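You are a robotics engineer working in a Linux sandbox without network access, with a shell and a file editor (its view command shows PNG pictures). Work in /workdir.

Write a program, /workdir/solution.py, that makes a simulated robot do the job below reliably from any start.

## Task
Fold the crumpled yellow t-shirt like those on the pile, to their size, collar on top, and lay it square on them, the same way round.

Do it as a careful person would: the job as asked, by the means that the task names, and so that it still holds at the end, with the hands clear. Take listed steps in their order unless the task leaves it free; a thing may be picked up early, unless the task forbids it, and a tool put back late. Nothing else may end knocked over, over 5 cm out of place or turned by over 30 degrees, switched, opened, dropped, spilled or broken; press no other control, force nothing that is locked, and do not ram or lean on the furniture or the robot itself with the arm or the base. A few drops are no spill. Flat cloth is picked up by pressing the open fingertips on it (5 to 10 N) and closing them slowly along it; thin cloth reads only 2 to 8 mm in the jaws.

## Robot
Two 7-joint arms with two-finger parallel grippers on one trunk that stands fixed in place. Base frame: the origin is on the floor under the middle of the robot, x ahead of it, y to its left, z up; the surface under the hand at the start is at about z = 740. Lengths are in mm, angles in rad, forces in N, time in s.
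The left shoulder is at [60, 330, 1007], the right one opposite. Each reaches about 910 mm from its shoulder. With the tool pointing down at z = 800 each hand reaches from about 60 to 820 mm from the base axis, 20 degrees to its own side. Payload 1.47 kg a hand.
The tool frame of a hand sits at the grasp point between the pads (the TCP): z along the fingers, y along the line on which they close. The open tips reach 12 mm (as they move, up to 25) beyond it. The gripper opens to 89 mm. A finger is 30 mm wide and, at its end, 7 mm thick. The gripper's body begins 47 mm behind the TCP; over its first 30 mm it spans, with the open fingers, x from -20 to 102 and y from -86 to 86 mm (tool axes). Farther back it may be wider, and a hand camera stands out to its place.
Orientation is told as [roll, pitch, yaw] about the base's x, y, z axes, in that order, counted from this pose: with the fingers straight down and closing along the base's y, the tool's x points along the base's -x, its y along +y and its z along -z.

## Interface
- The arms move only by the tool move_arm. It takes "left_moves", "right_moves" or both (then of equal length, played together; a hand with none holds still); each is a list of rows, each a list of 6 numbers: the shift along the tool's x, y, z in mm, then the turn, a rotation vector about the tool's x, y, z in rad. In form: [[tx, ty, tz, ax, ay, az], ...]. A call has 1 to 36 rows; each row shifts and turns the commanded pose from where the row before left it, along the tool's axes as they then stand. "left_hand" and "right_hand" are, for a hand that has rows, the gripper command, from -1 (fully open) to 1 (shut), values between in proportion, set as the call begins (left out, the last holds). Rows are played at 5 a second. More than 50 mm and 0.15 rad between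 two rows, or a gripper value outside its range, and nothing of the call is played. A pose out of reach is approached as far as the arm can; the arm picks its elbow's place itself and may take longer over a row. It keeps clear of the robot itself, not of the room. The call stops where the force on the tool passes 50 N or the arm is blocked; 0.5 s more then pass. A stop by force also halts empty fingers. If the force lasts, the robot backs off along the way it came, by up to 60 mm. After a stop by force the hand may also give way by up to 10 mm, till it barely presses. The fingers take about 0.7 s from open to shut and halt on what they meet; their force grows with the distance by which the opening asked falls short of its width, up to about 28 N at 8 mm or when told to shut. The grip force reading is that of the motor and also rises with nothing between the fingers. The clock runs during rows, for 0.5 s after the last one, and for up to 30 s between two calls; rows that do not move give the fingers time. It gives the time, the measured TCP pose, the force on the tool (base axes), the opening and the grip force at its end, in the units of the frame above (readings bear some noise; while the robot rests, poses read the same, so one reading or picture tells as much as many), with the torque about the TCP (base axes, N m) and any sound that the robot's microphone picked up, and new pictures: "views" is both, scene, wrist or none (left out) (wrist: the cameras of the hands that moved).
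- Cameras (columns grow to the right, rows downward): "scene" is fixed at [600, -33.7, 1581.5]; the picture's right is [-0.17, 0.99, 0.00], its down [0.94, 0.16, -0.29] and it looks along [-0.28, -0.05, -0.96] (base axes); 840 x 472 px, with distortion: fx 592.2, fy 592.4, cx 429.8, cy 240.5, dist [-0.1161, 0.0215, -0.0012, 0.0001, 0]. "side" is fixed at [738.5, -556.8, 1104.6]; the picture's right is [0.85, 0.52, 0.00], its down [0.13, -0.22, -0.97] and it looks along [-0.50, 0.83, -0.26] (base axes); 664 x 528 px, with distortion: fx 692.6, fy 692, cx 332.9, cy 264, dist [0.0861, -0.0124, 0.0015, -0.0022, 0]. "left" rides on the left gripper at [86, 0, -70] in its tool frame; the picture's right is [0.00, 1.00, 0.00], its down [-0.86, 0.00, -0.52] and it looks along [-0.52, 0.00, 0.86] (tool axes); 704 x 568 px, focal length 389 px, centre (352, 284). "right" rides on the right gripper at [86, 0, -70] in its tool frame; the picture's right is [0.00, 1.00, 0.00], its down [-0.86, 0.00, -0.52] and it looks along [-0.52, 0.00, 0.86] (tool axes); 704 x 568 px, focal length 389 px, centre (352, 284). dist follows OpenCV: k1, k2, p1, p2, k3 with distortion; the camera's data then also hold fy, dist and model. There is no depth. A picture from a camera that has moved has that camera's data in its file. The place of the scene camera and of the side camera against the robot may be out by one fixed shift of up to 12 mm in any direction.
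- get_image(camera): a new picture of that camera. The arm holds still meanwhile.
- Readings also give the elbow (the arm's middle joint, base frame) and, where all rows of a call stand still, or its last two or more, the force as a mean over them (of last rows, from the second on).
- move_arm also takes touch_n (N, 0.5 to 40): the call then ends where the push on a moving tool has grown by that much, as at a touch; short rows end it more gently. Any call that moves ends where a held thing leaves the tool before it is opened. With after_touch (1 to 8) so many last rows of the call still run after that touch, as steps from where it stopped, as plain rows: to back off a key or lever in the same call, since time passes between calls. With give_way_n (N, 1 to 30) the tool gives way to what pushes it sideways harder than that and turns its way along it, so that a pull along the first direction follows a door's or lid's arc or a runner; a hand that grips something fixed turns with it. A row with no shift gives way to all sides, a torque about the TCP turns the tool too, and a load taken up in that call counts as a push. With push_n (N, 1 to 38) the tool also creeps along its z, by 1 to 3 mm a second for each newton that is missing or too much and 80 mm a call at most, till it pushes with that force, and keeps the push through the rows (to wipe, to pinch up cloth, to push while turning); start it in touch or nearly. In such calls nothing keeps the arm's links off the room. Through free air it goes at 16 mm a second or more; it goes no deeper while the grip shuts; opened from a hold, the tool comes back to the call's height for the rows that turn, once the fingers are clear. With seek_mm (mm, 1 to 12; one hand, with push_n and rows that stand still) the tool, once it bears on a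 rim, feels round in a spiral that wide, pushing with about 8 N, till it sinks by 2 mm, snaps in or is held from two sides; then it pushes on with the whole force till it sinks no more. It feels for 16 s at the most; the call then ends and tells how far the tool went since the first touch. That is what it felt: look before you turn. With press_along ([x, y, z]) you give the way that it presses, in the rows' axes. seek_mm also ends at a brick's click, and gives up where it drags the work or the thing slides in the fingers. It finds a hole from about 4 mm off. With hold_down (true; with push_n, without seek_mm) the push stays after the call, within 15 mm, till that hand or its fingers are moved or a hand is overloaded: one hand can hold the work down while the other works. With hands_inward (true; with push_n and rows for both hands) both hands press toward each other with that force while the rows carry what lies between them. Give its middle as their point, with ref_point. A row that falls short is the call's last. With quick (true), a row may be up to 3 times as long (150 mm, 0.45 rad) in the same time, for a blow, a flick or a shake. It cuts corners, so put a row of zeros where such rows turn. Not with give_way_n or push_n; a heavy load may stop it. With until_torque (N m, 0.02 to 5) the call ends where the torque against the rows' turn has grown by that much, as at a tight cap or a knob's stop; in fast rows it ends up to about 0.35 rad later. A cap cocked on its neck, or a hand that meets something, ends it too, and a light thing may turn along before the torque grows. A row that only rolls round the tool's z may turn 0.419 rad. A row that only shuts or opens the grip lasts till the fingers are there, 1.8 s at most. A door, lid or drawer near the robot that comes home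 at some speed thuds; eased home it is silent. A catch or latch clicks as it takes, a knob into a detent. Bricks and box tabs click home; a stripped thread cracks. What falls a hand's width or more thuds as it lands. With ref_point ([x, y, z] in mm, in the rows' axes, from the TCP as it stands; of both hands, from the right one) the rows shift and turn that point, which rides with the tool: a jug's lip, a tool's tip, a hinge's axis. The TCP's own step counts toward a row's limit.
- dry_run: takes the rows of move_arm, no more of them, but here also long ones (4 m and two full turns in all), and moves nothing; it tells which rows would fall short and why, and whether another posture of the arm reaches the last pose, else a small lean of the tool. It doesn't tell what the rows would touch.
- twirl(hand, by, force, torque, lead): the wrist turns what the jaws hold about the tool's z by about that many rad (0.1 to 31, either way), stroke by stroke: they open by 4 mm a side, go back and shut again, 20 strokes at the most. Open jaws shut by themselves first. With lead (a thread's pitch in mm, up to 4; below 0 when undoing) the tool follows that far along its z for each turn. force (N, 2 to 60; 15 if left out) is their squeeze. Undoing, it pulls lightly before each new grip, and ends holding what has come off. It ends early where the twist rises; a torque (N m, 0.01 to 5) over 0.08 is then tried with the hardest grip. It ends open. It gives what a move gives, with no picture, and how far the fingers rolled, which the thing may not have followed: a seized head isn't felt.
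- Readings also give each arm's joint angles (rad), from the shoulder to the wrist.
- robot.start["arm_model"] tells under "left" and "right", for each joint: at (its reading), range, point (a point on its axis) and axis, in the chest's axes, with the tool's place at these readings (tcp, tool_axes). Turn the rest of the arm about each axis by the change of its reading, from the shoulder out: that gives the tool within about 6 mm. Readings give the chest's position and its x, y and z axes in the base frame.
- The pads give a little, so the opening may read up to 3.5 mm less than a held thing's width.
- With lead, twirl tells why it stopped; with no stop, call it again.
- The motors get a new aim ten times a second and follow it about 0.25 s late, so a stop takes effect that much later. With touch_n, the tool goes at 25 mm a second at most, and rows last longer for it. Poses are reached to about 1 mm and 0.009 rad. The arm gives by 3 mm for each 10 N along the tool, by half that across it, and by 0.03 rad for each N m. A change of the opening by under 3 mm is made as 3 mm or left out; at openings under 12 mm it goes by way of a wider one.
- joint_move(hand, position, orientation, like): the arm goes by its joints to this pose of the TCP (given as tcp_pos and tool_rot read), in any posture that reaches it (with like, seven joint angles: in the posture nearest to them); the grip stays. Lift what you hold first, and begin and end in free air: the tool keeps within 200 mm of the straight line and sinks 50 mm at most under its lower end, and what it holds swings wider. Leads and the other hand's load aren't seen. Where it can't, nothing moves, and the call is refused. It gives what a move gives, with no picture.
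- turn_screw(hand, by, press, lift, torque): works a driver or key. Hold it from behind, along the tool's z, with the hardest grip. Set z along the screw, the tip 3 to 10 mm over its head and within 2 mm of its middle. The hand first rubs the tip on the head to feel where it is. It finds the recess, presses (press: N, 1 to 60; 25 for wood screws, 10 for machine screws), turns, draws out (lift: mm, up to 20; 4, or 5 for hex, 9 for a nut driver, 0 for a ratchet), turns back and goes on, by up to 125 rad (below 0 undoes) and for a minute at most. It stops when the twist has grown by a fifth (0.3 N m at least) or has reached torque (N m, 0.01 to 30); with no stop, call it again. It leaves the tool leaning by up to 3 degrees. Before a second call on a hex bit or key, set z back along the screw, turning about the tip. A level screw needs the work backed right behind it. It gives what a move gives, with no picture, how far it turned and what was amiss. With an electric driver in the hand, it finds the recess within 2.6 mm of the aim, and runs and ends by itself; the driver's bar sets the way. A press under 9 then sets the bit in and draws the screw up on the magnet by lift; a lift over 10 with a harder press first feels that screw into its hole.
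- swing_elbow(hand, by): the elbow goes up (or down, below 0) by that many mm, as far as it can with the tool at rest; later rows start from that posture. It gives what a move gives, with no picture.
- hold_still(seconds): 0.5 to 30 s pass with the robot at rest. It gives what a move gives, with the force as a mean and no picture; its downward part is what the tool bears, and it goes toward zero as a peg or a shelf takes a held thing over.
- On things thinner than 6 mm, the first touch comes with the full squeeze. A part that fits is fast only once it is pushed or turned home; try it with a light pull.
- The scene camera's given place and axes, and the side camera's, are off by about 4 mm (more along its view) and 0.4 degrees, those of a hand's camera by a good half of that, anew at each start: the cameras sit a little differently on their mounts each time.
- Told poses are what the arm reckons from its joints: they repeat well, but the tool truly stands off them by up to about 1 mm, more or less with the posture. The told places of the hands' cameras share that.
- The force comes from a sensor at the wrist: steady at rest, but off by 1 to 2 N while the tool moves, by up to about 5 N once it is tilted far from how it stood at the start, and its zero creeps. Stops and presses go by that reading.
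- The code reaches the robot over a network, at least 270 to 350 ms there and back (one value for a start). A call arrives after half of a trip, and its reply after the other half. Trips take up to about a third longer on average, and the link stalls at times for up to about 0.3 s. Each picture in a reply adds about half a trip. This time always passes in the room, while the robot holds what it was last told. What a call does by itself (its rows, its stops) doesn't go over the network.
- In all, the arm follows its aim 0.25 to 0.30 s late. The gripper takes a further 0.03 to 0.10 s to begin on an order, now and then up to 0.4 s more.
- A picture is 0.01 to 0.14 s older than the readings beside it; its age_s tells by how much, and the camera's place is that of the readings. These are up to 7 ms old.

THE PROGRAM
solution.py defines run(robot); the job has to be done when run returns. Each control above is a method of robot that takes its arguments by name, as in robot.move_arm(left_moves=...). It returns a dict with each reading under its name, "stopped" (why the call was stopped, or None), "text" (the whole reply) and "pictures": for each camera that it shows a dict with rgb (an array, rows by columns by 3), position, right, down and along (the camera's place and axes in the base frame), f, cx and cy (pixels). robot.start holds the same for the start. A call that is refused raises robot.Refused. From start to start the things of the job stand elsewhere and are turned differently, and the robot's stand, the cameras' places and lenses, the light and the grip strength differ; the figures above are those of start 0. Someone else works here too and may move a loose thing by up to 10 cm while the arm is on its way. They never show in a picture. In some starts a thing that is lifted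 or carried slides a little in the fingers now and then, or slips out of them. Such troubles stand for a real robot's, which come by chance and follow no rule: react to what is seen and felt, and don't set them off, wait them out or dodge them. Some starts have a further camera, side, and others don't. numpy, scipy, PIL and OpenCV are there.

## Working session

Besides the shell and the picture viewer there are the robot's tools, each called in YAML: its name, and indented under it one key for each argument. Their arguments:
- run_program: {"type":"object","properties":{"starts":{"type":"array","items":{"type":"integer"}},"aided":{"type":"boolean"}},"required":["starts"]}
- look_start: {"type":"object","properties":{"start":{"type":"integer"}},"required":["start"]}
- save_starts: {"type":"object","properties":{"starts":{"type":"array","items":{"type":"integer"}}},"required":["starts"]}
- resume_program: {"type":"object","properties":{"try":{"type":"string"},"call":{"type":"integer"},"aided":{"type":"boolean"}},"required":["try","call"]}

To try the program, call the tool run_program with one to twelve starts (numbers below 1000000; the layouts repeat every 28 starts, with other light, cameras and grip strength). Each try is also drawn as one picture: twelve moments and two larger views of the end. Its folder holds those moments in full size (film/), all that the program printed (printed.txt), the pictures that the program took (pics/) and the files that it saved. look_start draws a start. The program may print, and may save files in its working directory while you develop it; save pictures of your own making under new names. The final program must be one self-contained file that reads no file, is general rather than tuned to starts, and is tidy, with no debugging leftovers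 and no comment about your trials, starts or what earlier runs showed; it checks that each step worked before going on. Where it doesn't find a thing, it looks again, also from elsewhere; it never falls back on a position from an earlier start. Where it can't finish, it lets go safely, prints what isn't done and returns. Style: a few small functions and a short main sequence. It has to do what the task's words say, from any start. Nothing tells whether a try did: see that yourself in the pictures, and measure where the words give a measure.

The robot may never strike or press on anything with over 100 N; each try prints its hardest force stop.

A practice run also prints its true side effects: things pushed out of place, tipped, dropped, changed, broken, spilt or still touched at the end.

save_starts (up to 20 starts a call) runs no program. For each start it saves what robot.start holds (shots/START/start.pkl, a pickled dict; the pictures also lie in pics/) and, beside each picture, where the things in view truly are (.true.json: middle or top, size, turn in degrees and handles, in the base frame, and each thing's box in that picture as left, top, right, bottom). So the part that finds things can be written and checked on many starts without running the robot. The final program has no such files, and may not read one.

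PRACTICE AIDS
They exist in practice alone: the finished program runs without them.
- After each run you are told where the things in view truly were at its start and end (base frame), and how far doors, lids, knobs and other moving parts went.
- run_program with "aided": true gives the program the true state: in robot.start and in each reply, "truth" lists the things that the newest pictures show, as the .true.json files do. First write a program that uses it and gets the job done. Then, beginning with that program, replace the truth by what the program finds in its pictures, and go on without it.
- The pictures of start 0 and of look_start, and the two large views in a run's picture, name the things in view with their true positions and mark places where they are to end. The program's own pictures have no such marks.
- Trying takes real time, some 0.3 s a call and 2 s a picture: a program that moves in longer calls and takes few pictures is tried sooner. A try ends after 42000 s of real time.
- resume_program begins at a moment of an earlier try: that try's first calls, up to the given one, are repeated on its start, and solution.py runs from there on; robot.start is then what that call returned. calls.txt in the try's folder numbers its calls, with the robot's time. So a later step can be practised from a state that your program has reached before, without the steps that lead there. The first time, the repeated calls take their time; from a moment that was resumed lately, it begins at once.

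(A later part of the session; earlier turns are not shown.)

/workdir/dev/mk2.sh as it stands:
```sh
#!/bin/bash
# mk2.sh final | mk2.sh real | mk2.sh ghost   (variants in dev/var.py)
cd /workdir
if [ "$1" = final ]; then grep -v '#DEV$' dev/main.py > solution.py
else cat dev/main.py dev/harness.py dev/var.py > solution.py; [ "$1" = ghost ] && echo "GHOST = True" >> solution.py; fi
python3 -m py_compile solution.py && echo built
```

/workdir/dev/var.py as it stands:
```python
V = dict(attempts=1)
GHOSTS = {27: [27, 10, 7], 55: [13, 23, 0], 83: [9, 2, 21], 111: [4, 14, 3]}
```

```bash
cd /workdir && grep -B2 'meet the other' runs/0{27,28,30,31}*/log.txt | grep -v truth | sed 's/ J\[[^]]*\]//g; s/ F\[[^]]*\]//g' | cut -c1-190; printf 'V = dict(attempts=3)\nGHOSTS = {}\n' > dev/var.py; dev/mk2.sh real; cp dev/main.py dev/main_033.py
```

```text
runs/027_start290/log.txt-[14] take_sleeves t=38.8 | l [400, -231, 1315] [0.17, 1.35, -0.37] o4.3
runs/027_start290/log.txt:      ! left hand : row 24 (row 24: the arm would meet the other arm; short by 3.0 mm and 0.017 rad)
--
runs/030_start345/log.txt-[106] stack.release t=271.8 | l [323, -405, 830] [-1.56, 0.64, 0.69] o35.5 | r [315, -577, 846] [-1.55, -0.1, 0.7] o35.5
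runs/030_start345/log.txt:      ! left hand : row 1 (row 1: the arm would meet the other arm; short by 13.0 mm and 0.0 rad)
--
runs/030_start346/log.txt-[72] take_ends t=176.8 | l [396, -234, 1326] [0.07, 1.3, -0.23] o3.6
runs/030_start346/log.txt:      ! left hand : row 25 (row 25: the arm would meet the other arm; short by 7.0 mm and 0.122 rad)
--
runs/030_start354/log.txt-[13] take_ends t=35.3 | l [401, -234, 1326] [0.12, 1.37, -0.29] o4.3
runs/030_start354/log.txt:      ! left hand : row 20 (row 20: the arm would meet the other arm; short by 9.0 mm and 0.035 rad)
--
runs/030_start354/log.txt-[71] take_ends t=182.9 | l [399, -237, 1328] [0.08, 1.34, -0.26] o4.3
runs/030_start354/log.txt:      ! left hand : row 26 (row 26: the arm would meet the other arm; short by 5.0 mm and 0.087 rad)
built
```

run_program:
  starts: [475,458,466,461,471,384,448,454,455,452,459,451]
  aided: true

```text
start 475: the program ran to its end; ended at 330 s after 142 calls; force stops 0; side effects: none; picture: runs/033_start475/film.png
truly, at the start (base frame, mm): yellow t-shirt middle [645.0, 217.0, 766.0], its own corners (two of the hem, then the upper outer ends) [[591.0, 192.0, 746.0], [616.0, 240.0, 742.0], [656.0, 184.0, 741.0], [638.0, 363.0, 747.0]], the middle of its top edge [684.0, 257.0, 742.0], 21% lying open; folded teal t-shirt middle [641.0, -288.0, 771.0], turned -89.0 degrees
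truly, at the end (base frame, mm): yellow t-shirt middle [630.0, -292.0, 796.0], its own corners (two of the hem, then the upper outer ends) [[727.0, -229.0, 792.0], [734.0, -333.0, 794.0], [676.0, -317.0, 792.0], [675.0, -285.0, 790.0]], the middle of its top edge [756.0, -304.0, 783.0], 28% lying open; folded teal t-shirt middle [645.0, -288.0, 771.0], turned -87.0 degrees
The shirt lies folded on the pile.

start 458: the program ran to its end; ended at 450 s after 172 calls; force stops 0; side effects: none; picture: runs/033_start458/film.png
truly, at the start (base frame, mm): yellow t-shirt middle [554.0, -242.0, 766.0], its own corners (two of the hem, then the upper outer ends) [[500.0, -268.0, 746.0], [524.0, -219.0, 742.0], [565.0, -275.0, 741.0], [545.0, -96.0, 747.0]], the middle of its top edge [592.0, -201.0, 742.0], 20% lying open
truly, at the end (base frame, mm): yellow t-shirt middle [385.0, -36.0, 751.0], its own corners (two of the hem, then the upper outer ends) [[438.0, -135.0, 742.0], [314.0, -330.0, 746.0], [577.0, -97.0, 742.0], [353.0, 168.0, 743.0]], the middle of its top edge [408.0, 128.0, 742.0], 46% lying open; folded teal t-shirt middle [491.0, -638.0, 771.0], turned -89.0 degrees
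Not done: the shirt didn't spread out.

start 466: the program ran to its end; ended at 446 s after 171 calls; force stops 0; side effects: none; picture: runs/033_start466/film.png
truly, at the start (base frame, mm): yellow t-shirt middle [572.0, -162.0, 766.0], its own corners (two of the hem, then the upper outer ends) [[512.0, -165.0, 746.0], [553.0, -130.0, 742.0], [569.0, -197.0, 741.0], [621.0, -24.0, 747.0]], the middle of its top edge [623.0, -140.0, 742.0], 20% lying open; folded teal t-shirt middle [491.0, -638.0, 771.0], turned -89.0 degrees; folded grey t-shirt middle [489.0, -646.0, 750.0], turned -91.0 degrees
truly, at the end (base frame, mm): yellow t-shirt middle [367.0, -69.0, 750.0], its own corners (two of the hem, then the upper outer ends) [[491.0, -167.0, 741.0], [325.0, -375.0, 743.0], [521.0, -104.0, 749.0], [318.0, 156.0, 750.0]], the middle of its top edge [353.0, 109.0, 746.0], 43% lying open; folded teal t-shirt middle [491.0, -638.0, 771.0], turned -89.0 degrees
Not done: the shirt didn't spread out.

start 461: the program ran to its end; ended at 319 s after 132 calls; force stops 0; side effects: none; picture: runs/033_start461/film.png
truly, at the start (base frame, mm): yellow t-shirt middle [581.0, -29.0, 766.0], its own corners (two of the hem, then the upper outer ends) [[523.0, -45.0, 746.0], [555.0, -2.0, 742.0], [587.0, -63.0, 741.0], [596.0, 117.0, 747.0]], the middle of its top edge [625.0, 5.0, 742.0], 20% lying open; folded teal t-shirt middle [591.0, -438.0, 771.0], turned -89.0 degrees; folded grey t-shirt middle [589.0, -446.0, 750.0], turned -91.0 degrees
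truly, at the end (base frame, mm): yellow t-shirt middle [592.0, -439.0, 799.0], its own corners (two of the hem, then the upper outer ends) [[672.0, -404.0, 794.0], [690.0, -487.0, 791.0], [656.0, -425.0, 798.0], [637.0, -405.0, 797.0]], the middle of its top edge [712.0, -443.0, 783.0], 26% lying open; folded teal t-shirt middle [599.0, -439.0, 771.0], turned -86.0 degrees
The shirt lies folded on the pile.

start 471: the program ran to its end; ended at 341 s after 139 calls; force stops 0; side effects: none; picture: runs/033_start471/film.png
truly, at the start (base frame, mm): yellow t-shirt middle [598.0, -144.0, 766.0], its own corners (two of the hem, then the upper outer ends) [[540.0, -156.0, 746.0], [574.0, -115.0, 742.0], [602.0, -178.0, 741.0], [624.0, 0.0, 747.0]], the middle of its top edge [645.0, -113.0, 742.0], 20% lying open
truly, at the end (base frame, mm): yellow t-shirt middle [594.0, -532.0, 800.0], its own corners (two of the hem, then the upper outer ends) [[687.0, -504.0, 788.0], [691.0, -586.0, 783.0], [641.0, -559.0, 798.0], [643.0, -510.0, 797.0]], the middle of its top edge [720.0, -541.0, 782.0], 27% lying open; folded teal t-shirt middle [601.0, -533.0, 771.0], turned -88.0 degrees
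The shirt lies folded on the pile.

start 384: the program ran to its end; ended at 328 s after 140 calls; force stops 0; side effects: none; picture: runs/033_start384/film.png
truly, at the start (base frame, mm): yellow t-shirt middle [475.0, -86.0, 766.0], its own corners (two of the hem, then the upper outer ends) [[434.0, -129.0, 746.0], [440.0, -75.0, 742.0], [498.0, -112.0, 741.0], [416.0, 48.0, 747.0]], the middle of its top edge [497.0, -34.0, 742.0], 21% lying open; folded teal t-shirt middle [491.0, -488.0, 771.0], turned -89.0 degrees
truly, at the end (base frame, mm): yellow t-shirt middle [480.0, -478.0, 800.0], its own corners (two of the hem, then the upper outer ends) [[575.0, -457.0, 788.0], [574.0, -497.0, 794.0], [531.0, -484.0, 798.0], [527.0, -447.0, 797.0]], the middle of its top edge [595.0, -485.0, 783.0], 26% lying open
The shirt lies folded on the pile.

start 448: the program ran to its end; ended at 327 s after 138 calls; force stops 0; side effects: none; picture: runs/033_start448/film.png
truly, at the start (base frame, mm): yellow t-shirt middle [562.0, -3.0, 766.0], its own corners (two of the hem, then the upper outer ends) [[510.0, -34.0, 746.0], [530.0, 16.0, 742.0], [576.0, -35.0, 741.0], [540.0, 141.0, 747.0]], the middle of its top edge [596.0, 40.0, 742.0], 20% lying open; folded teal t-shirt middle [491.0, -438.0, 771.0], turned -89.0 degrees; folded grey t-shirt middle [489.0, -446.0, 750.0], turned -91.0 degrees
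truly, at the end (base frame, mm): yellow t-shirt middle [495.0, -431.0, 799.0], its own corners (two of the hem, then the upper outer ends) [[580.0, -416.0, 787.0], [582.0, -495.0, 787.0], [527.0, -421.0, 794.0], [548.0, -417.0, 818.0]], the middle of its top edge [613.0, -431.0, 782.0], 26% lying open
The shirt lies folded on the pile.

start 454: the program ran to its end; ended at 280 s after 115 calls; force stops 0; side effects: none; picture: runs/033_start454/film.png
truly, at the start (base frame, mm): yellow t-shirt middle [533.0, 54.0, 766.0], its own corners (two of the hem, then the upper outer ends) [[479.0, 29.0, 746.0], [504.0, 77.0, 742.0], [544.0, 21.0, 741.0], [526.0, 200.0, 747.0]], the middle of its top edge [572.0, 94.0, 742.0], 21% lying open; folded teal t-shirt middle [541.0, -338.0, 771.0], turned -89.0 degrees; folded grey t-shirt middle [539.0, -346.0, 750.0], turned -91.0 degrees
truly, at the end (base frame, mm): yellow t-shirt middle [528.0, -341.0, 797.0], its own corners (two of the hem, then the upper outer ends) [[636.0, -305.0, 792.0], [638.0, -357.0, 789.0], [574.0, -393.0, 806.0], [571.0, -318.0, 789.0]], the middle of its top edge [642.0, -361.0, 790.0], 25% lying open
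The shirt lies folded on the pile.

start 455: the program ran to its end; ended at 324 s after 140 calls; force stops 0; side effects: none; picture: runs/033_start455/film.png
truly, at the start (base frame, mm): yellow t-shirt middle [487.0, 427.0, 766.0], its own corners (two of the hem, then the upper outer ends) [[428.0, 420.0, 746.0], [467.0, 458.0, 742.0], [487.0, 392.0, 741.0], [527.0, 568.0, 747.0]], the middle of its top edge [537.0, 453.0, 742.0], 20% lying open; folded teal t-shirt middle [441.0, -88.0, 771.0], turned -89.0 degrees; folded grey t-shirt middle [439.0, -96.0, 750.0], turned -91.0 degrees
truly, at the end (base frame, mm): yellow t-shirt middle [445.0, -89.0, 800.0], its own corners (two of the hem, then the upper outer ends) [[505.0, -6.0, 794.0], [515.0, -163.0, 785.0], [506.0, -75.0, 803.0], [504.0, -101.0, 799.0]], the middle of its top edge [570.0, -80.0, 764.0], 28% lying open
The shirt lies folded on the pile.

start 452: the program ran to its end; ended at 327 s after 139 calls; force stops 0; side effects: none; picture: runs/033_start452/film.png
truly, at the start (base frame, mm): yellow t-shirt middle [522.0, -3.0, 766.0], its own corners (two of the hem, then the upper outer ends) [[470.0, -31.0, 746.0], [492.0, 18.0, 742.0], [535.0, -35.0, 741.0], [507.0, 143.0, 747.0]], the middle of its top edge [559.0, 40.0, 742.0], 20% lying open; folded teal t-shirt middle [541.0, -488.0, 771.0], turned -89.0 degrees; folded grey t-shirt middle [539.0, -496.0, 750.0], turned -91.0 degrees
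truly, at the end (base frame, mm): yellow t-shirt middle [543.0, -497.0, 798.0], its own corners (two of the hem, then the upper outer ends) [[637.0, -457.0, 798.0], [639.0, -536.0, 789.0], [600.0, -553.0, 805.0], [598.0, -492.0, 797.0]], the middle of its top edge [659.0, -506.0, 783.0], 26% lying open; folded teal t-shirt middle [549.0, -494.0, 771.0], turned -88.0 degrees
The shirt lies folded on the pile.

start 459: the program ran to its end; ended at 329 s after 141 calls; force stops 0; side effects: none; picture: runs/033_start459/film.png
truly, at the start (base frame, mm): yellow t-shirt middle [583.0, -15.0, 766.0], its own corners (two of the hem, then the upper outer ends) [[525.0, -28.0, 746.0], [559.0, 13.0, 742.0], [588.0, -49.0, 741.0], [606.0, 130.0, 747.0]], the middle of its top edge [629.0, 17.0, 742.0], 20% lying open; folded teal t-shirt middle [491.0, -438.0, 771.0], turned -89.0 degrees; folded grey t-shirt middle [489.0, -446.0, 750.0], turned -91.0 degrees
truly, at the end (base frame, mm): yellow t-shirt middle [494.0, -446.0, 798.0], its own corners (two of the hem, then the upper outer ends) [[609.0, -385.0, 790.0], [590.0, -482.0, 788.0], [536.0, -435.0, 809.0], [554.0, -426.0, 788.0]], the middle of its top edge [601.0, -455.0, 783.0], 27% lying open
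The shirt lies folded on the pile.

start 451: the program ran to its end; ended at 334 s after 142 calls; force stops 0; side effects: none; picture: runs/033_start451/film.png
truly, at the start (base frame, mm): yellow t-shirt middle [516.0, -102.0, 766.0], its own corners (two of the hem, then the upper outer ends) [[456.0, -105.0, 746.0], [497.0, -70.0, 742.0], [513.0, -137.0, 741.0], [565.0, 35.0, 747.0]], the middle of its top edge [567.0, -80.0, 742.0], 20% lying open; folded teal t-shirt middle [491.0, -538.0, 771.0], turned -89.0 degrees
truly, at the end (base frame, mm): yellow t-shirt middle [493.0, -537.0, 800.0], its own corners (two of the hem, then the upper outer ends) [[581.0, -511.0, 784.0], [567.0, -627.0, 795.0], [540.0, -542.0, 789.0], [554.0, -507.0, 798.0]], the middle of its top edge [623.0, -538.0, 779.0], 27% lying open; folded teal t-shirt middle [499.0, -535.0, 771.0], turned -87.0 degrees
The shirt lies folded on the pile.
```

```bash
cd /workdir; wc dev/main.py; ls runs | tail -15
```

```text
  759  4937 37265 dev/main.py
032_start27
032_start55
032_start83
033_start384
033_start448
033_start451
033_start452
033_start454
033_start455
033_start458
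033_start459
033_start461
033_start466
033_start471
033_start475
```

```bash
cd /workdir; sed -n 1,420p dev/main.py
```

```text
"""Folds the crumpled t-shirt and lays it on the pile.

The shirt is hung by its sleeves and laid out back up, lifted by the hem till the collar falls
open, folded at both sides and in half, and then carried by that fold onto the pile, which turns
it collar up. A hand's pose is [x, y, z of the fingertips, heading, lean, roll]: the fingers
close across the heading, lean points them along it and roll to its left.
"""
import cv2
import numpy as np
from scipy import ndimage, optimize
from scipy.spatial.transform import Rotation

PI = np.pi
HANDS = ("left", "right")
SIDE = {"left": 1, "right": -1}
FLIP = np.diag([1.0, -1.0, -1.0])
TABLE = 740.0
PILE_HEIGHT = 41.0
FINGERTIP = 25.0
CELL = 2.0
GRID = np.float32(np.stack(np.meshgrid(np.arange(100, 1160, CELL), np.arange(-900, 900, CELL), indexing="ij"), -1))
# The shirt's pattern, along it from the collar and across it from the middle, and half the size of a folded one.
LENGTH, HALF_WIDTH, SLEEVE, SHOULDER = 475, 169, 260, ((-10, 50), (10, 100), (36, 150))
HALF_FOLDED = np.array([122, 108])
# The path on which hanging cloth is laid down taut: share of the way left, share of the height.
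LAY = np.array([(1.0, 1.04), (0.79, 0.93), (0.54, 0.70), (0.29, 0.38), (0.10, 0.11)])


class Setback(Exception):
    """A step didn't work."""


class Rumpled(Setback):
    """The shirt is spread out the right way round, but not flat."""


class Untidy(Setback):
    """The shirt is on the pile, but not as it should be."""


# ---- Geometry

def unit(angle):
    return np.array([np.cos(angle), np.sin(angle)])


def bearing(vector):
    return float(np.arctan2(vector[1], vector[0]))


def nearest(angle, to, period=2 * PI):
    return angle + period * np.round((to - angle) / period)


def place(frame, points):
    """Points given in a frame (x, y, turn) on the table, in the base frame."""
    return np.asarray(points, float) @ np.array([unit(frame[2]), unit(frame[2] + PI / 2)]) + frame[:2]


def within(frame, points):
    """The reverse of place."""
    return (points - frame[:2]) @ np.array([unit(frame[2]), unit(frame[2] + PI / 2)]).T


def pose(xy, height, heading=0.0, lean=0.0, roll=0.0):
    return np.array([*xy, TABLE + height, heading, lean, roll], float)


def shifted(p, xy=(0, 0), up=0.0, tilt=(0, 0)):
    """The pose moved, and its fingers tilted towards a direction on the table."""
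    return p + [*xy, up, 0, unit(p[3]) @ tilt, unit(p[3] + PI / 2) @ tilt]


def turned(p, by):
    """The pose with another heading, the fingers pointing as before."""
    return np.array([*p[:3], p[3] + by, *within(np.array([0, 0, by]), p[4:])])


def tool(p):
    """The TCP and the tool's axes."""
    axes = Rotation.from_euler("ZXY", [p[3], p[5], -p[4]]).as_matrix() @ FLIP
    return p[:3] - FINGERTIP * axes[:, 2], axes


def attitude(axes):
    heading, roll, pitch = Rotation.from_matrix(axes @ FLIP).as_euler("ZXY")
    return heading, -pitch, roll


def outward(hand, xy):
    return bearing([xy[0] - 60, xy[1] - 330 * SIDE[hand]])


def spare_reach(hand, p):
    """How far the arm is from being stretched out or cramped."""
    tcp, axes = tool(p)
    wrist = tcp - 247 * axes[:, 2] - [60, 330 * SIDE[hand], 1007]
    along = wrist @ axes[:, 2]
    return min(649 - np.hypot(along, np.linalg.norm(wrist - along * axes[:, 2]) - 76), np.hypot(*wrist[:2]) - 190)


def reachable(hand, p, free=(4, 5)):
    """The pose, tilted just so far that the arm is neither stretched nor cramped."""
    p, margin = p.copy(), np.clip(0.25 * (p[2] - TABLE) - 4, 10, 32)
    p[3] = np.clip(p[3], outward(hand, p) - 2.85, outward(hand, p) + 2.85)
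    for _ in range(40):
        now = spare_reach(hand, p)
        if now > margin - 0.5:
            break
        slope = np.array([100 * (spare_reach(hand, p + 0.01 * np.eye(6)[i]) - now) * (i in free) for i in range(6)])
        size = np.linalg.norm(slope)
        if size < 25:
            break
        p += min((margin - now) / size, 0.05) * slope / size
    return p


def pinch_pose(hand, xy, heading, lean=0.0):
    """Both fingertips on the table; far out, the hand turns a little so that leaning gains reach."""
    towards = nearest(outward(hand, xy), heading) - heading
    for give in np.arange(0, 0.65, 0.1):
        p = reachable(hand, pose(xy, 8, heading + np.clip(towards, -give, give), lean), free=(4,))
        if spare_reach(hand, p) > 9 and p[4] < max(lean, 0.5) + give + 0.01:
            break
    return shifted(p, up=15 * abs(np.sin(p[4])))


def view_pose(hand, target, apart, lean):
    """The hand's camera high over the table, looking at it from the hand's own side."""
    aim = np.array([target[0], target[1] + SIDE[hand] * apart, TABLE])
    for k in np.arange(0, 1, 0.04):
        camera = (1 - k) * (aim + [0, 0, 590]) + k * np.array([400, SIDE[hand] * 250, 1200])
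        axes = Rotation.align_vectors([aim - camera], [[0, 0, -1]])[0].as_matrix() @ tool(pose((0, 0), 0, -SIDE[hand] * PI / 2, lean))[1]
        p = np.array([*(camera - axes @ [86, 0, -70 - FINGERTIP]), *attitude(axes)])
        if spare_reach(hand, p) > 25:
            break
    return p


def subdivide(paths, steps, turn):
    """Paths (hands x stations x 6) with stations put in, so that no row is too long."""
    stations, limits = [paths[:, 0]], []
    for a, b, step in zip(paths.swapaxes(0, 1), paths.swapaxes(0, 1)[1:], steps):
        swing = max(Rotation.from_matrix(tool(p)[1].T @ tool(q)[1]).magnitude() for p, q in zip(a, b))
        swing = max(swing, np.linalg.norm((b - a)[:, 3:], axis=1).max())
        way = np.linalg.norm((b - a)[:, :3], axis=1).max() + FINGERTIP * np.linalg.norm((b - a)[:, 4:], axis=1).max()
        n = int(np.ceil(max(way / step, swing / turn, 0.5)))
        stations += list(np.linspace(a, b, n + 1)[1:])
        limits += [step] * n
    return np.stack(stations, 1), np.array(limits)


def rows(path):
    frames = [tool(p) for p in path]
    return [[*map(float, a.T @ (q - p)), *map(float, Rotation.from_matrix(a.T @ b).as_rotvec())]
            for (p, a), (q, b) in zip(frames, frames[1:])]


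# ---- The arms

class Arms:
    def __init__(self, robot):
        self.robot, self.read, self.at, self.holding = robot, dict(robot.start), {}, set()
        for hand in HANDS:
            self.sync(hand)

    def sync(self, hand):
        axes = Rotation.from_euler("xyz", self.read[hand + "_tool_rot"]).as_matrix() @ np.diag([-1.0, 1.0, -1.0])
        tip = self.read[hand + "_tcp_pos"] + FINGERTIP * axes[:, 2]
        heading, lean, roll = attitude(axes)
        wound = outward(hand, tip) + SIDE[hand] * self.read[hand + "_joint angles"][6]
        self.at[hand] = np.array([*tip, nearest(heading, wound), lean, roll])

    def move(self, goals, step=48, rest=0, opening=None, **options):
        """Takes each hand through its pose or poses, and checks that it still has what it held."""
        paths, pace = np.array([[self.at[hand], *np.atleast_2d(goal)] for hand, goal in goals.items()]), 3 if "quick" in options else 1
        paths, steps = subdivide(paths, [step * pace] * (paths.shape[1] - 1), 0.125 * pace)
        paths = np.array([[p if np.allclose(p, path[0]) else reachable(hand, p) for p in path] for hand, path in zip(goals, paths)])
        paths = subdivide(paths, np.minimum(1.25 * steps, 49.5 * pace), 0.148 * pace)[0]
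        paths = np.concatenate([paths] + [paths[:, -1:]] * rest, 1)
        if opening is not None:
            options.update({hand + "_hand": 1 - 2 * opening / 89 for hand in goals})
        for first in range(0, paths.shape[1] - 1, 36):
            parts = dict(zip(goals, paths[:, first:first + 37]))
            reply = self.robot.move_arm(**{hand + "_moves": rows(part) for hand, part in parts.items()}, **options)
            self.read.update(reply)
            off = {hand: np.linalg.norm(tool(part[-1])[0] - reply[hand + "_tcp_pos"]) for hand, part in parts.items()}
            for hand, part in parts.items():
                self.at[hand] = part[-1]
                if reply["stopped"] or "push_n" in options or off[hand] > 6:
                    self.sync(hand)
            note(self, reply, goals)  #DEV
            if GHOST: self.holding = set()  #DEV
            if any(reply[hand + "_opening"] < 0.5 for hand in self.holding):
                raise Setback("the shirt slipped from the fingers")
            if reply["stopped"] or max(off.values()) > 15:
                return False
        return True

    def stay(self, hands, count, **options):
        self.move({hand: self.at[hand] for hand in hands}, rest=count - 1, **options)

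    def twisted(self, hand):
        joints = self.read[hand + "_joint angles"]
        return abs(joints[2]) > 1.2 or abs(joints[4]) > 1.6 or abs(joints[0] + SIDE[hand] * outward(hand, self.at[hand])) > 1.1

    def unwind(self, hand, p):
        """Goes to the pose by the joints, elbow up."""
        p = reachable(hand, p)
        (tcp, axes), out = tool(p), outward(hand, p)
        try:
            self.read.update(self.robot.joint_move(
                hand=hand, position=tcp.tolist(), like=[-SIDE[hand] * out, 0.2, 0, 1.5, 0, 1.3, float(SIDE[hand] * (p[3] - out))],
                orientation=Rotation.from_matrix(axes @ np.diag([-1.0, 1.0, -1.0])).as_euler("xyz").tolist()))
        except self.robot.Refused:
            log('      ! unwind refused')  #DEV
            return
        self.sync(hand)
        note(self, self.read, [hand], False)  #DEV

    def go(self, poses, **options):
        """Moves empty hands through the air; an arm that twists itself up or falls short goes by its joints."""
        for hand in filter(self.twisted, poses):
            self.unwind(hand, poses[hand])
        arrived = self.move(poses, **options)
        astray = [hand for hand in poses if self.twisted(hand) or not arrived]
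        for hand in astray:
            self.unwind(hand, poses[hand])
        if astray:
            self.move(poses)

    def pinch(self, poses, width, push=6):
        """Presses the open fingertips on the cloth and shuts them; a hand that missed tries wider."""
        for attempt in range(2):
            self.go({hand: shifted(p, up=30 if attempt else 80) for hand, p in poses.items()}, opening=width + 12 * attempt)
            self.move(poses)
            if GHOST: return  #DEV
            for _ in range(3):
                self.stay(poses, 3, push_n=push)
                if all(self.read[hand + "_ft_force"][2] > 0.5 * push for hand in poses):
                    break
            self.stay(poses, 1, push_n=push, opening=0)
            self.holding |= {hand for hand in poses if self.read[hand + "_opening"] > 1}
            poses = {hand: p for hand, p in poses.items() if hand not in self.holding}
            if not poses:
                return
            log('      ! missed', list(poses))  #DEV
        raise Setback("the fingers didn't catch the cloth")

    def release(self, hands, width=30, stroke=None):
        """Opens the fingers and draws them out, stroking the cloth's edge flat if asked."""
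        self.holding -= set(hands)
        self.stay(hands, 1, opening=width)
        out = {hand: shifted(self.at[hand], stroke, 8) if stroke is not None else
               self.at[hand] - [*(45 * tool(self.at[hand])[1][:, 2]), 0, 0, 0] for hand in hands}
        self.move({hand: [p, shifted(p, up=60)] for hand, p in out.items()})

    def look(self, target, hands=HANDS, apart=150, lean=0.33):
        self.go({hand: view_pose(hand, target, apart, lean) for hand in hands}, opening=89)
        if GHOST: return []  #DEV
        pictures = [self.robot.get_image(camera=hand)["pictures"][hand] for hand in hands]
        keep(self, pictures)  #DEV
        return pictures


class Hold:
    """Both hands on one taut line of the cloth, moved as one."""

    def __init__(self, arms, slack=0.0):
        left, right = arms.at["left"][:2], arms.at["right"][:2]
        self.arms, self.middle, self.width = arms, (left + right) / 2, np.linalg.norm(left - right) - slack
        self.turn = nearest(bearing(left - right) - PI / 2, 0)
        self.grips = {hand: arms.at[hand][3:5] - (self.turn, 0) for hand in HANDS}

    def station(self, hand, middle, height, turn=0.0, tilt=0.0):
        heading, lean = self.grips[hand]
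        p = pose(middle + SIDE[hand] * self.width / 2 * unit(turn + PI / 2), height, turn + heading, lean)
        return shifted(p, tilt=tilt * unit(turn))

    def carry(self, stations, **options):
        paths = {hand: [self.station(hand, *s) for s in stations] for hand in HANDS}
        self.arms.move(paths, **options)
        if any(np.linalg.norm(self.arms.at[hand][:3] - paths[hand][-1][:3]) > 60 for hand in HANDS):
            raise Setback("the arms stopped short")


# ---- Seeing

def colours(picture, height):
    """What lies where on a level plane, by its colour against the mat, which is the bluest thing in view."""
    ray = np.dstack([GRID, np.full(GRID.shape[:2], TABLE + height)]) - picture["position"]
    depth = np.maximum(ray @ picture["along"], 1)
    column, row = (np.float32(picture[c] + picture["f"] * (ray @ picture[axis]) / depth) for c, axis in (("cx", "right"), ("cy", "down")))
    rgb = cv2.remap(cv2.GaussianBlur(picture["rgb"], (0, 0), 0.7), column, row, cv2.INTER_LINEAR)
    r, g, b = np.moveaxis(np.log(np.float32(rgb) + 6), -1, 0)
    tint, seen = np.dstack([(r + g) / 2 - b, g - r]), rgb.max(-1) > 20
    tints = tint[rgb.max(-1) >= 0.2 * rgb.max()]
    mat = np.median(tints[np.argsort(tints @ (1, 0.5))[:len(tints) // 10 + 1]], 0)
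    for _ in range(3):
        off = np.linalg.norm(tints - mat, axis=1)
        mat = np.median(tints[off < off.min() + 0.1], 0)
    warm, green = np.moveaxis(tint - mat, -1, 0)
    printed = (warm > 0.64) & (green > -0.08)
    return {"shirt": (warm > 0.68) & (green < -0.18) | printed, "print": printed,
            "pile": (green > 0.19) & (green / 2 + warm > -0.05) & (warm < 0.45), "mat": seen & (warm < 0.15) & (np.abs(green) < 0.14)}


def patch(pictures, kind, height, region=True):
    """The largest patch of one kind that no picture shows to be something lower."""
    if GHOST: return ghost_mask(kind)  #DEV
    views = [colours(picture, height) for picture in pictures]
    lower = {"shirt": ("mat", "pile"), "pile": ("mat",)}.get(kind, ())
    mask = np.any([v[kind] for v in views], 0) & ~np.any([v[other] for v in views for other in lower], 0) & region
    mask = cv2.morphologyEx(cv2.medianBlur(np.uint8(mask), 3), cv2.MORPH_CLOSE, np.ones((3, 3), np.uint8))
    contours = cv2.findContours(mask, cv2.RETR_EXTERNAL, cv2.CHAIN_APPROX_NONE)[0]
    filled = np.zeros_like(mask)
    if contours:
        cv2.drawContours(filled, [max(contours, key=cv2.contourArea)], 0, 1, -1)
    if filled.sum() * CELL ** 2 < 8000:
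        raise Setback(f"the {kind} isn't to be seen")
    return filled > 0


def tip(points, score, inset=18):
    """Where to pinch the point of the outline that scores highest, and the way it points."""
    end = points[np.argmax(score)]
    way = bearing(end - points[np.linalg.norm(points - end, axis=1) < 55].mean(0))
    return end - inset * unit(way), way


def trace(corners, step):
    corners = np.asarray(corners, float)
    return np.vstack([np.linspace(a, b, max(1, round(np.linalg.norm(b - a) / step)), endpoint=False) for a, b in zip(corners, corners[1:])])


def match(mask, edge, inner, about):
    """The frame, turned about so, in which a piece of the pattern lies on the outline, and each point's miss."""
    depth = CELL * (cv2.distanceTransform(np.uint8(mask), cv2.DIST_L2, 5) - cv2.distanceTransform(np.uint8(~mask), cv2.DIST_L2, 5))

    def miss(points, order=1):
        return ndimage.map_coordinates(depth, np.moveaxis((points - GRID[0, 0]) / CELL, -1, 0), order=order, mode="nearest")

    rim, tries = GRID[mask & ~ndimage.binary_erosion(mask)][::3], []
    for turn in about + np.radians(np.arange(-30, 31, 3)):
        turned = place([0, 0, turn], np.vstack([edge, inner]))
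        for k in (len(edge) // 4, 3 * len(edge) // 4):
            off = miss(rim[:, None] + (turned - turned[k]), 0)
            cost = np.minimum(np.abs(off[:, :len(edge)]), 20).mean(1) + 20 * (off[:, len(edge):] < 0).mean(1)
            tries.append((cost.min(), *(rim[cost.argmin()] - turned[k]), turn))
    best = min((optimize.least_squares(lambda f: miss(place(f, edge)), t[1:], loss="cauchy", f_scale=3, x_scale=[1, 1, 0.005])
                for t in sorted(tries)[:6]), key=lambda fit: fit.cost)
    return best.x, np.minimum(np.abs(best.fun), 30)


def find_body(mask, about, first=320, sides=(1, -1)):
    """The shirt's frame, from the hem and the open sides below first, and how far the outline misses."""
    edge = np.vstack([trace([(first, HALF_WIDTH), (LENGTH, HALF_WIDTH), (LENGTH, 0)], 12) * [1, side] for side in sides])
    frame, miss = match(mask, edge, [(u, side * v) for u in (260, 420) for v in (-60, 120) for side in sides], about)
    log('body', frame, miss.mean())  #DEV
    return frame, miss.mean()


def reach_across(mask, body, side, first, last):
    """How far the cloth reaches to one side of the shirt's middle, between first and last along it."""
    along, across = within(body, GRID[mask]).T
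    return np.max(side * across[(along > first) & (along < last)], initial=0)


def reach_along(mask, body, at):
    """Where along the shirt the cloth begins and ends, at that distance from its middle."""
    along, across = within(body, GRID[mask]).T
    cut = along[np.abs(across - at) < 10]
    return cut.min(initial=LENGTH), cut.max(initial=LENGTH - 30)


def centre_line(mask, frame, first, last):
    """The frame moved onto the middle of a strip, and the strip's edges from first to last."""
    inside, along = within(frame, GRID[mask]), np.linspace(first, last, 7)
    cuts = [inside[np.abs(inside[:, 0] - u) < 8, 1] for u in along]
    if not all(map(len, cuts)):
        raise Setback("the folds didn't come out as they should")
    edges = np.array([(cut.max(), cut.min()) for cut in cuts])
    log('edges', edges.T.round())  #DEV
    slope, offset = np.polyfit(along, edges.mean(1), 1)
    return np.array([*place(frame, (0, offset)), frame[2] + slope]), edges - (offset + slope * along)[:, None]


def find_pile(pictures):
    middle, size, angle = cv2.minAreaRect(GRID[patch(pictures, "pile", PILE_HEIGHT - 6)])
    log('pile', np.array(middle), np.array(size), angle)  #DEV
    if min(size) < 170 or max(size) > 280:
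        raise Setback("the pile isn't to be seen whole")
    return np.array([*middle, nearest(np.radians(angle), 0, PI / 2)])


class Room:
    """Where the pile is, and where there is room on the mat."""

    def __init__(self, arms):
        expect('heap')  #DEV
        self.arms, self.slid = arms, 0.0
        try:
            across = GRID[patch([arms.robot.start["pictures"][hand] for hand in HANDS], "shirt", 20)][:, 1].mean()
        except Setback:
            across = 0
        self.pile, mat = self.search(lambda pictures: (find_pile(pictures), patch(pictures, "mat", 0)), (520, across - 100))
        (self.near, right), (_, self.left) = np.percentile(GRID[mat], [0.3, 99.7], 0)
        self.clear = GRID[..., 1] > right - 30
        middle = np.clip(45, self.pile[1] + 400, self.left - 290)
        self.collar = np.array([max(self.near - 28, 270 - 0.3 * max(middle - 100, 0)), middle])
        log('room', self.near, self.left, self.collar)  #DEV

    def search(self, find, target, **view):
        """What find makes of new pictures of the target; where it fails, it gets some from other places."""
        for shift in (0, -180, 180):
            try:
                return find(self.arms.look(np.add(target, (0, shift)), **view))
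            except Setback as why:
                log('      ! search', why)  #DEV
                failure = why
```

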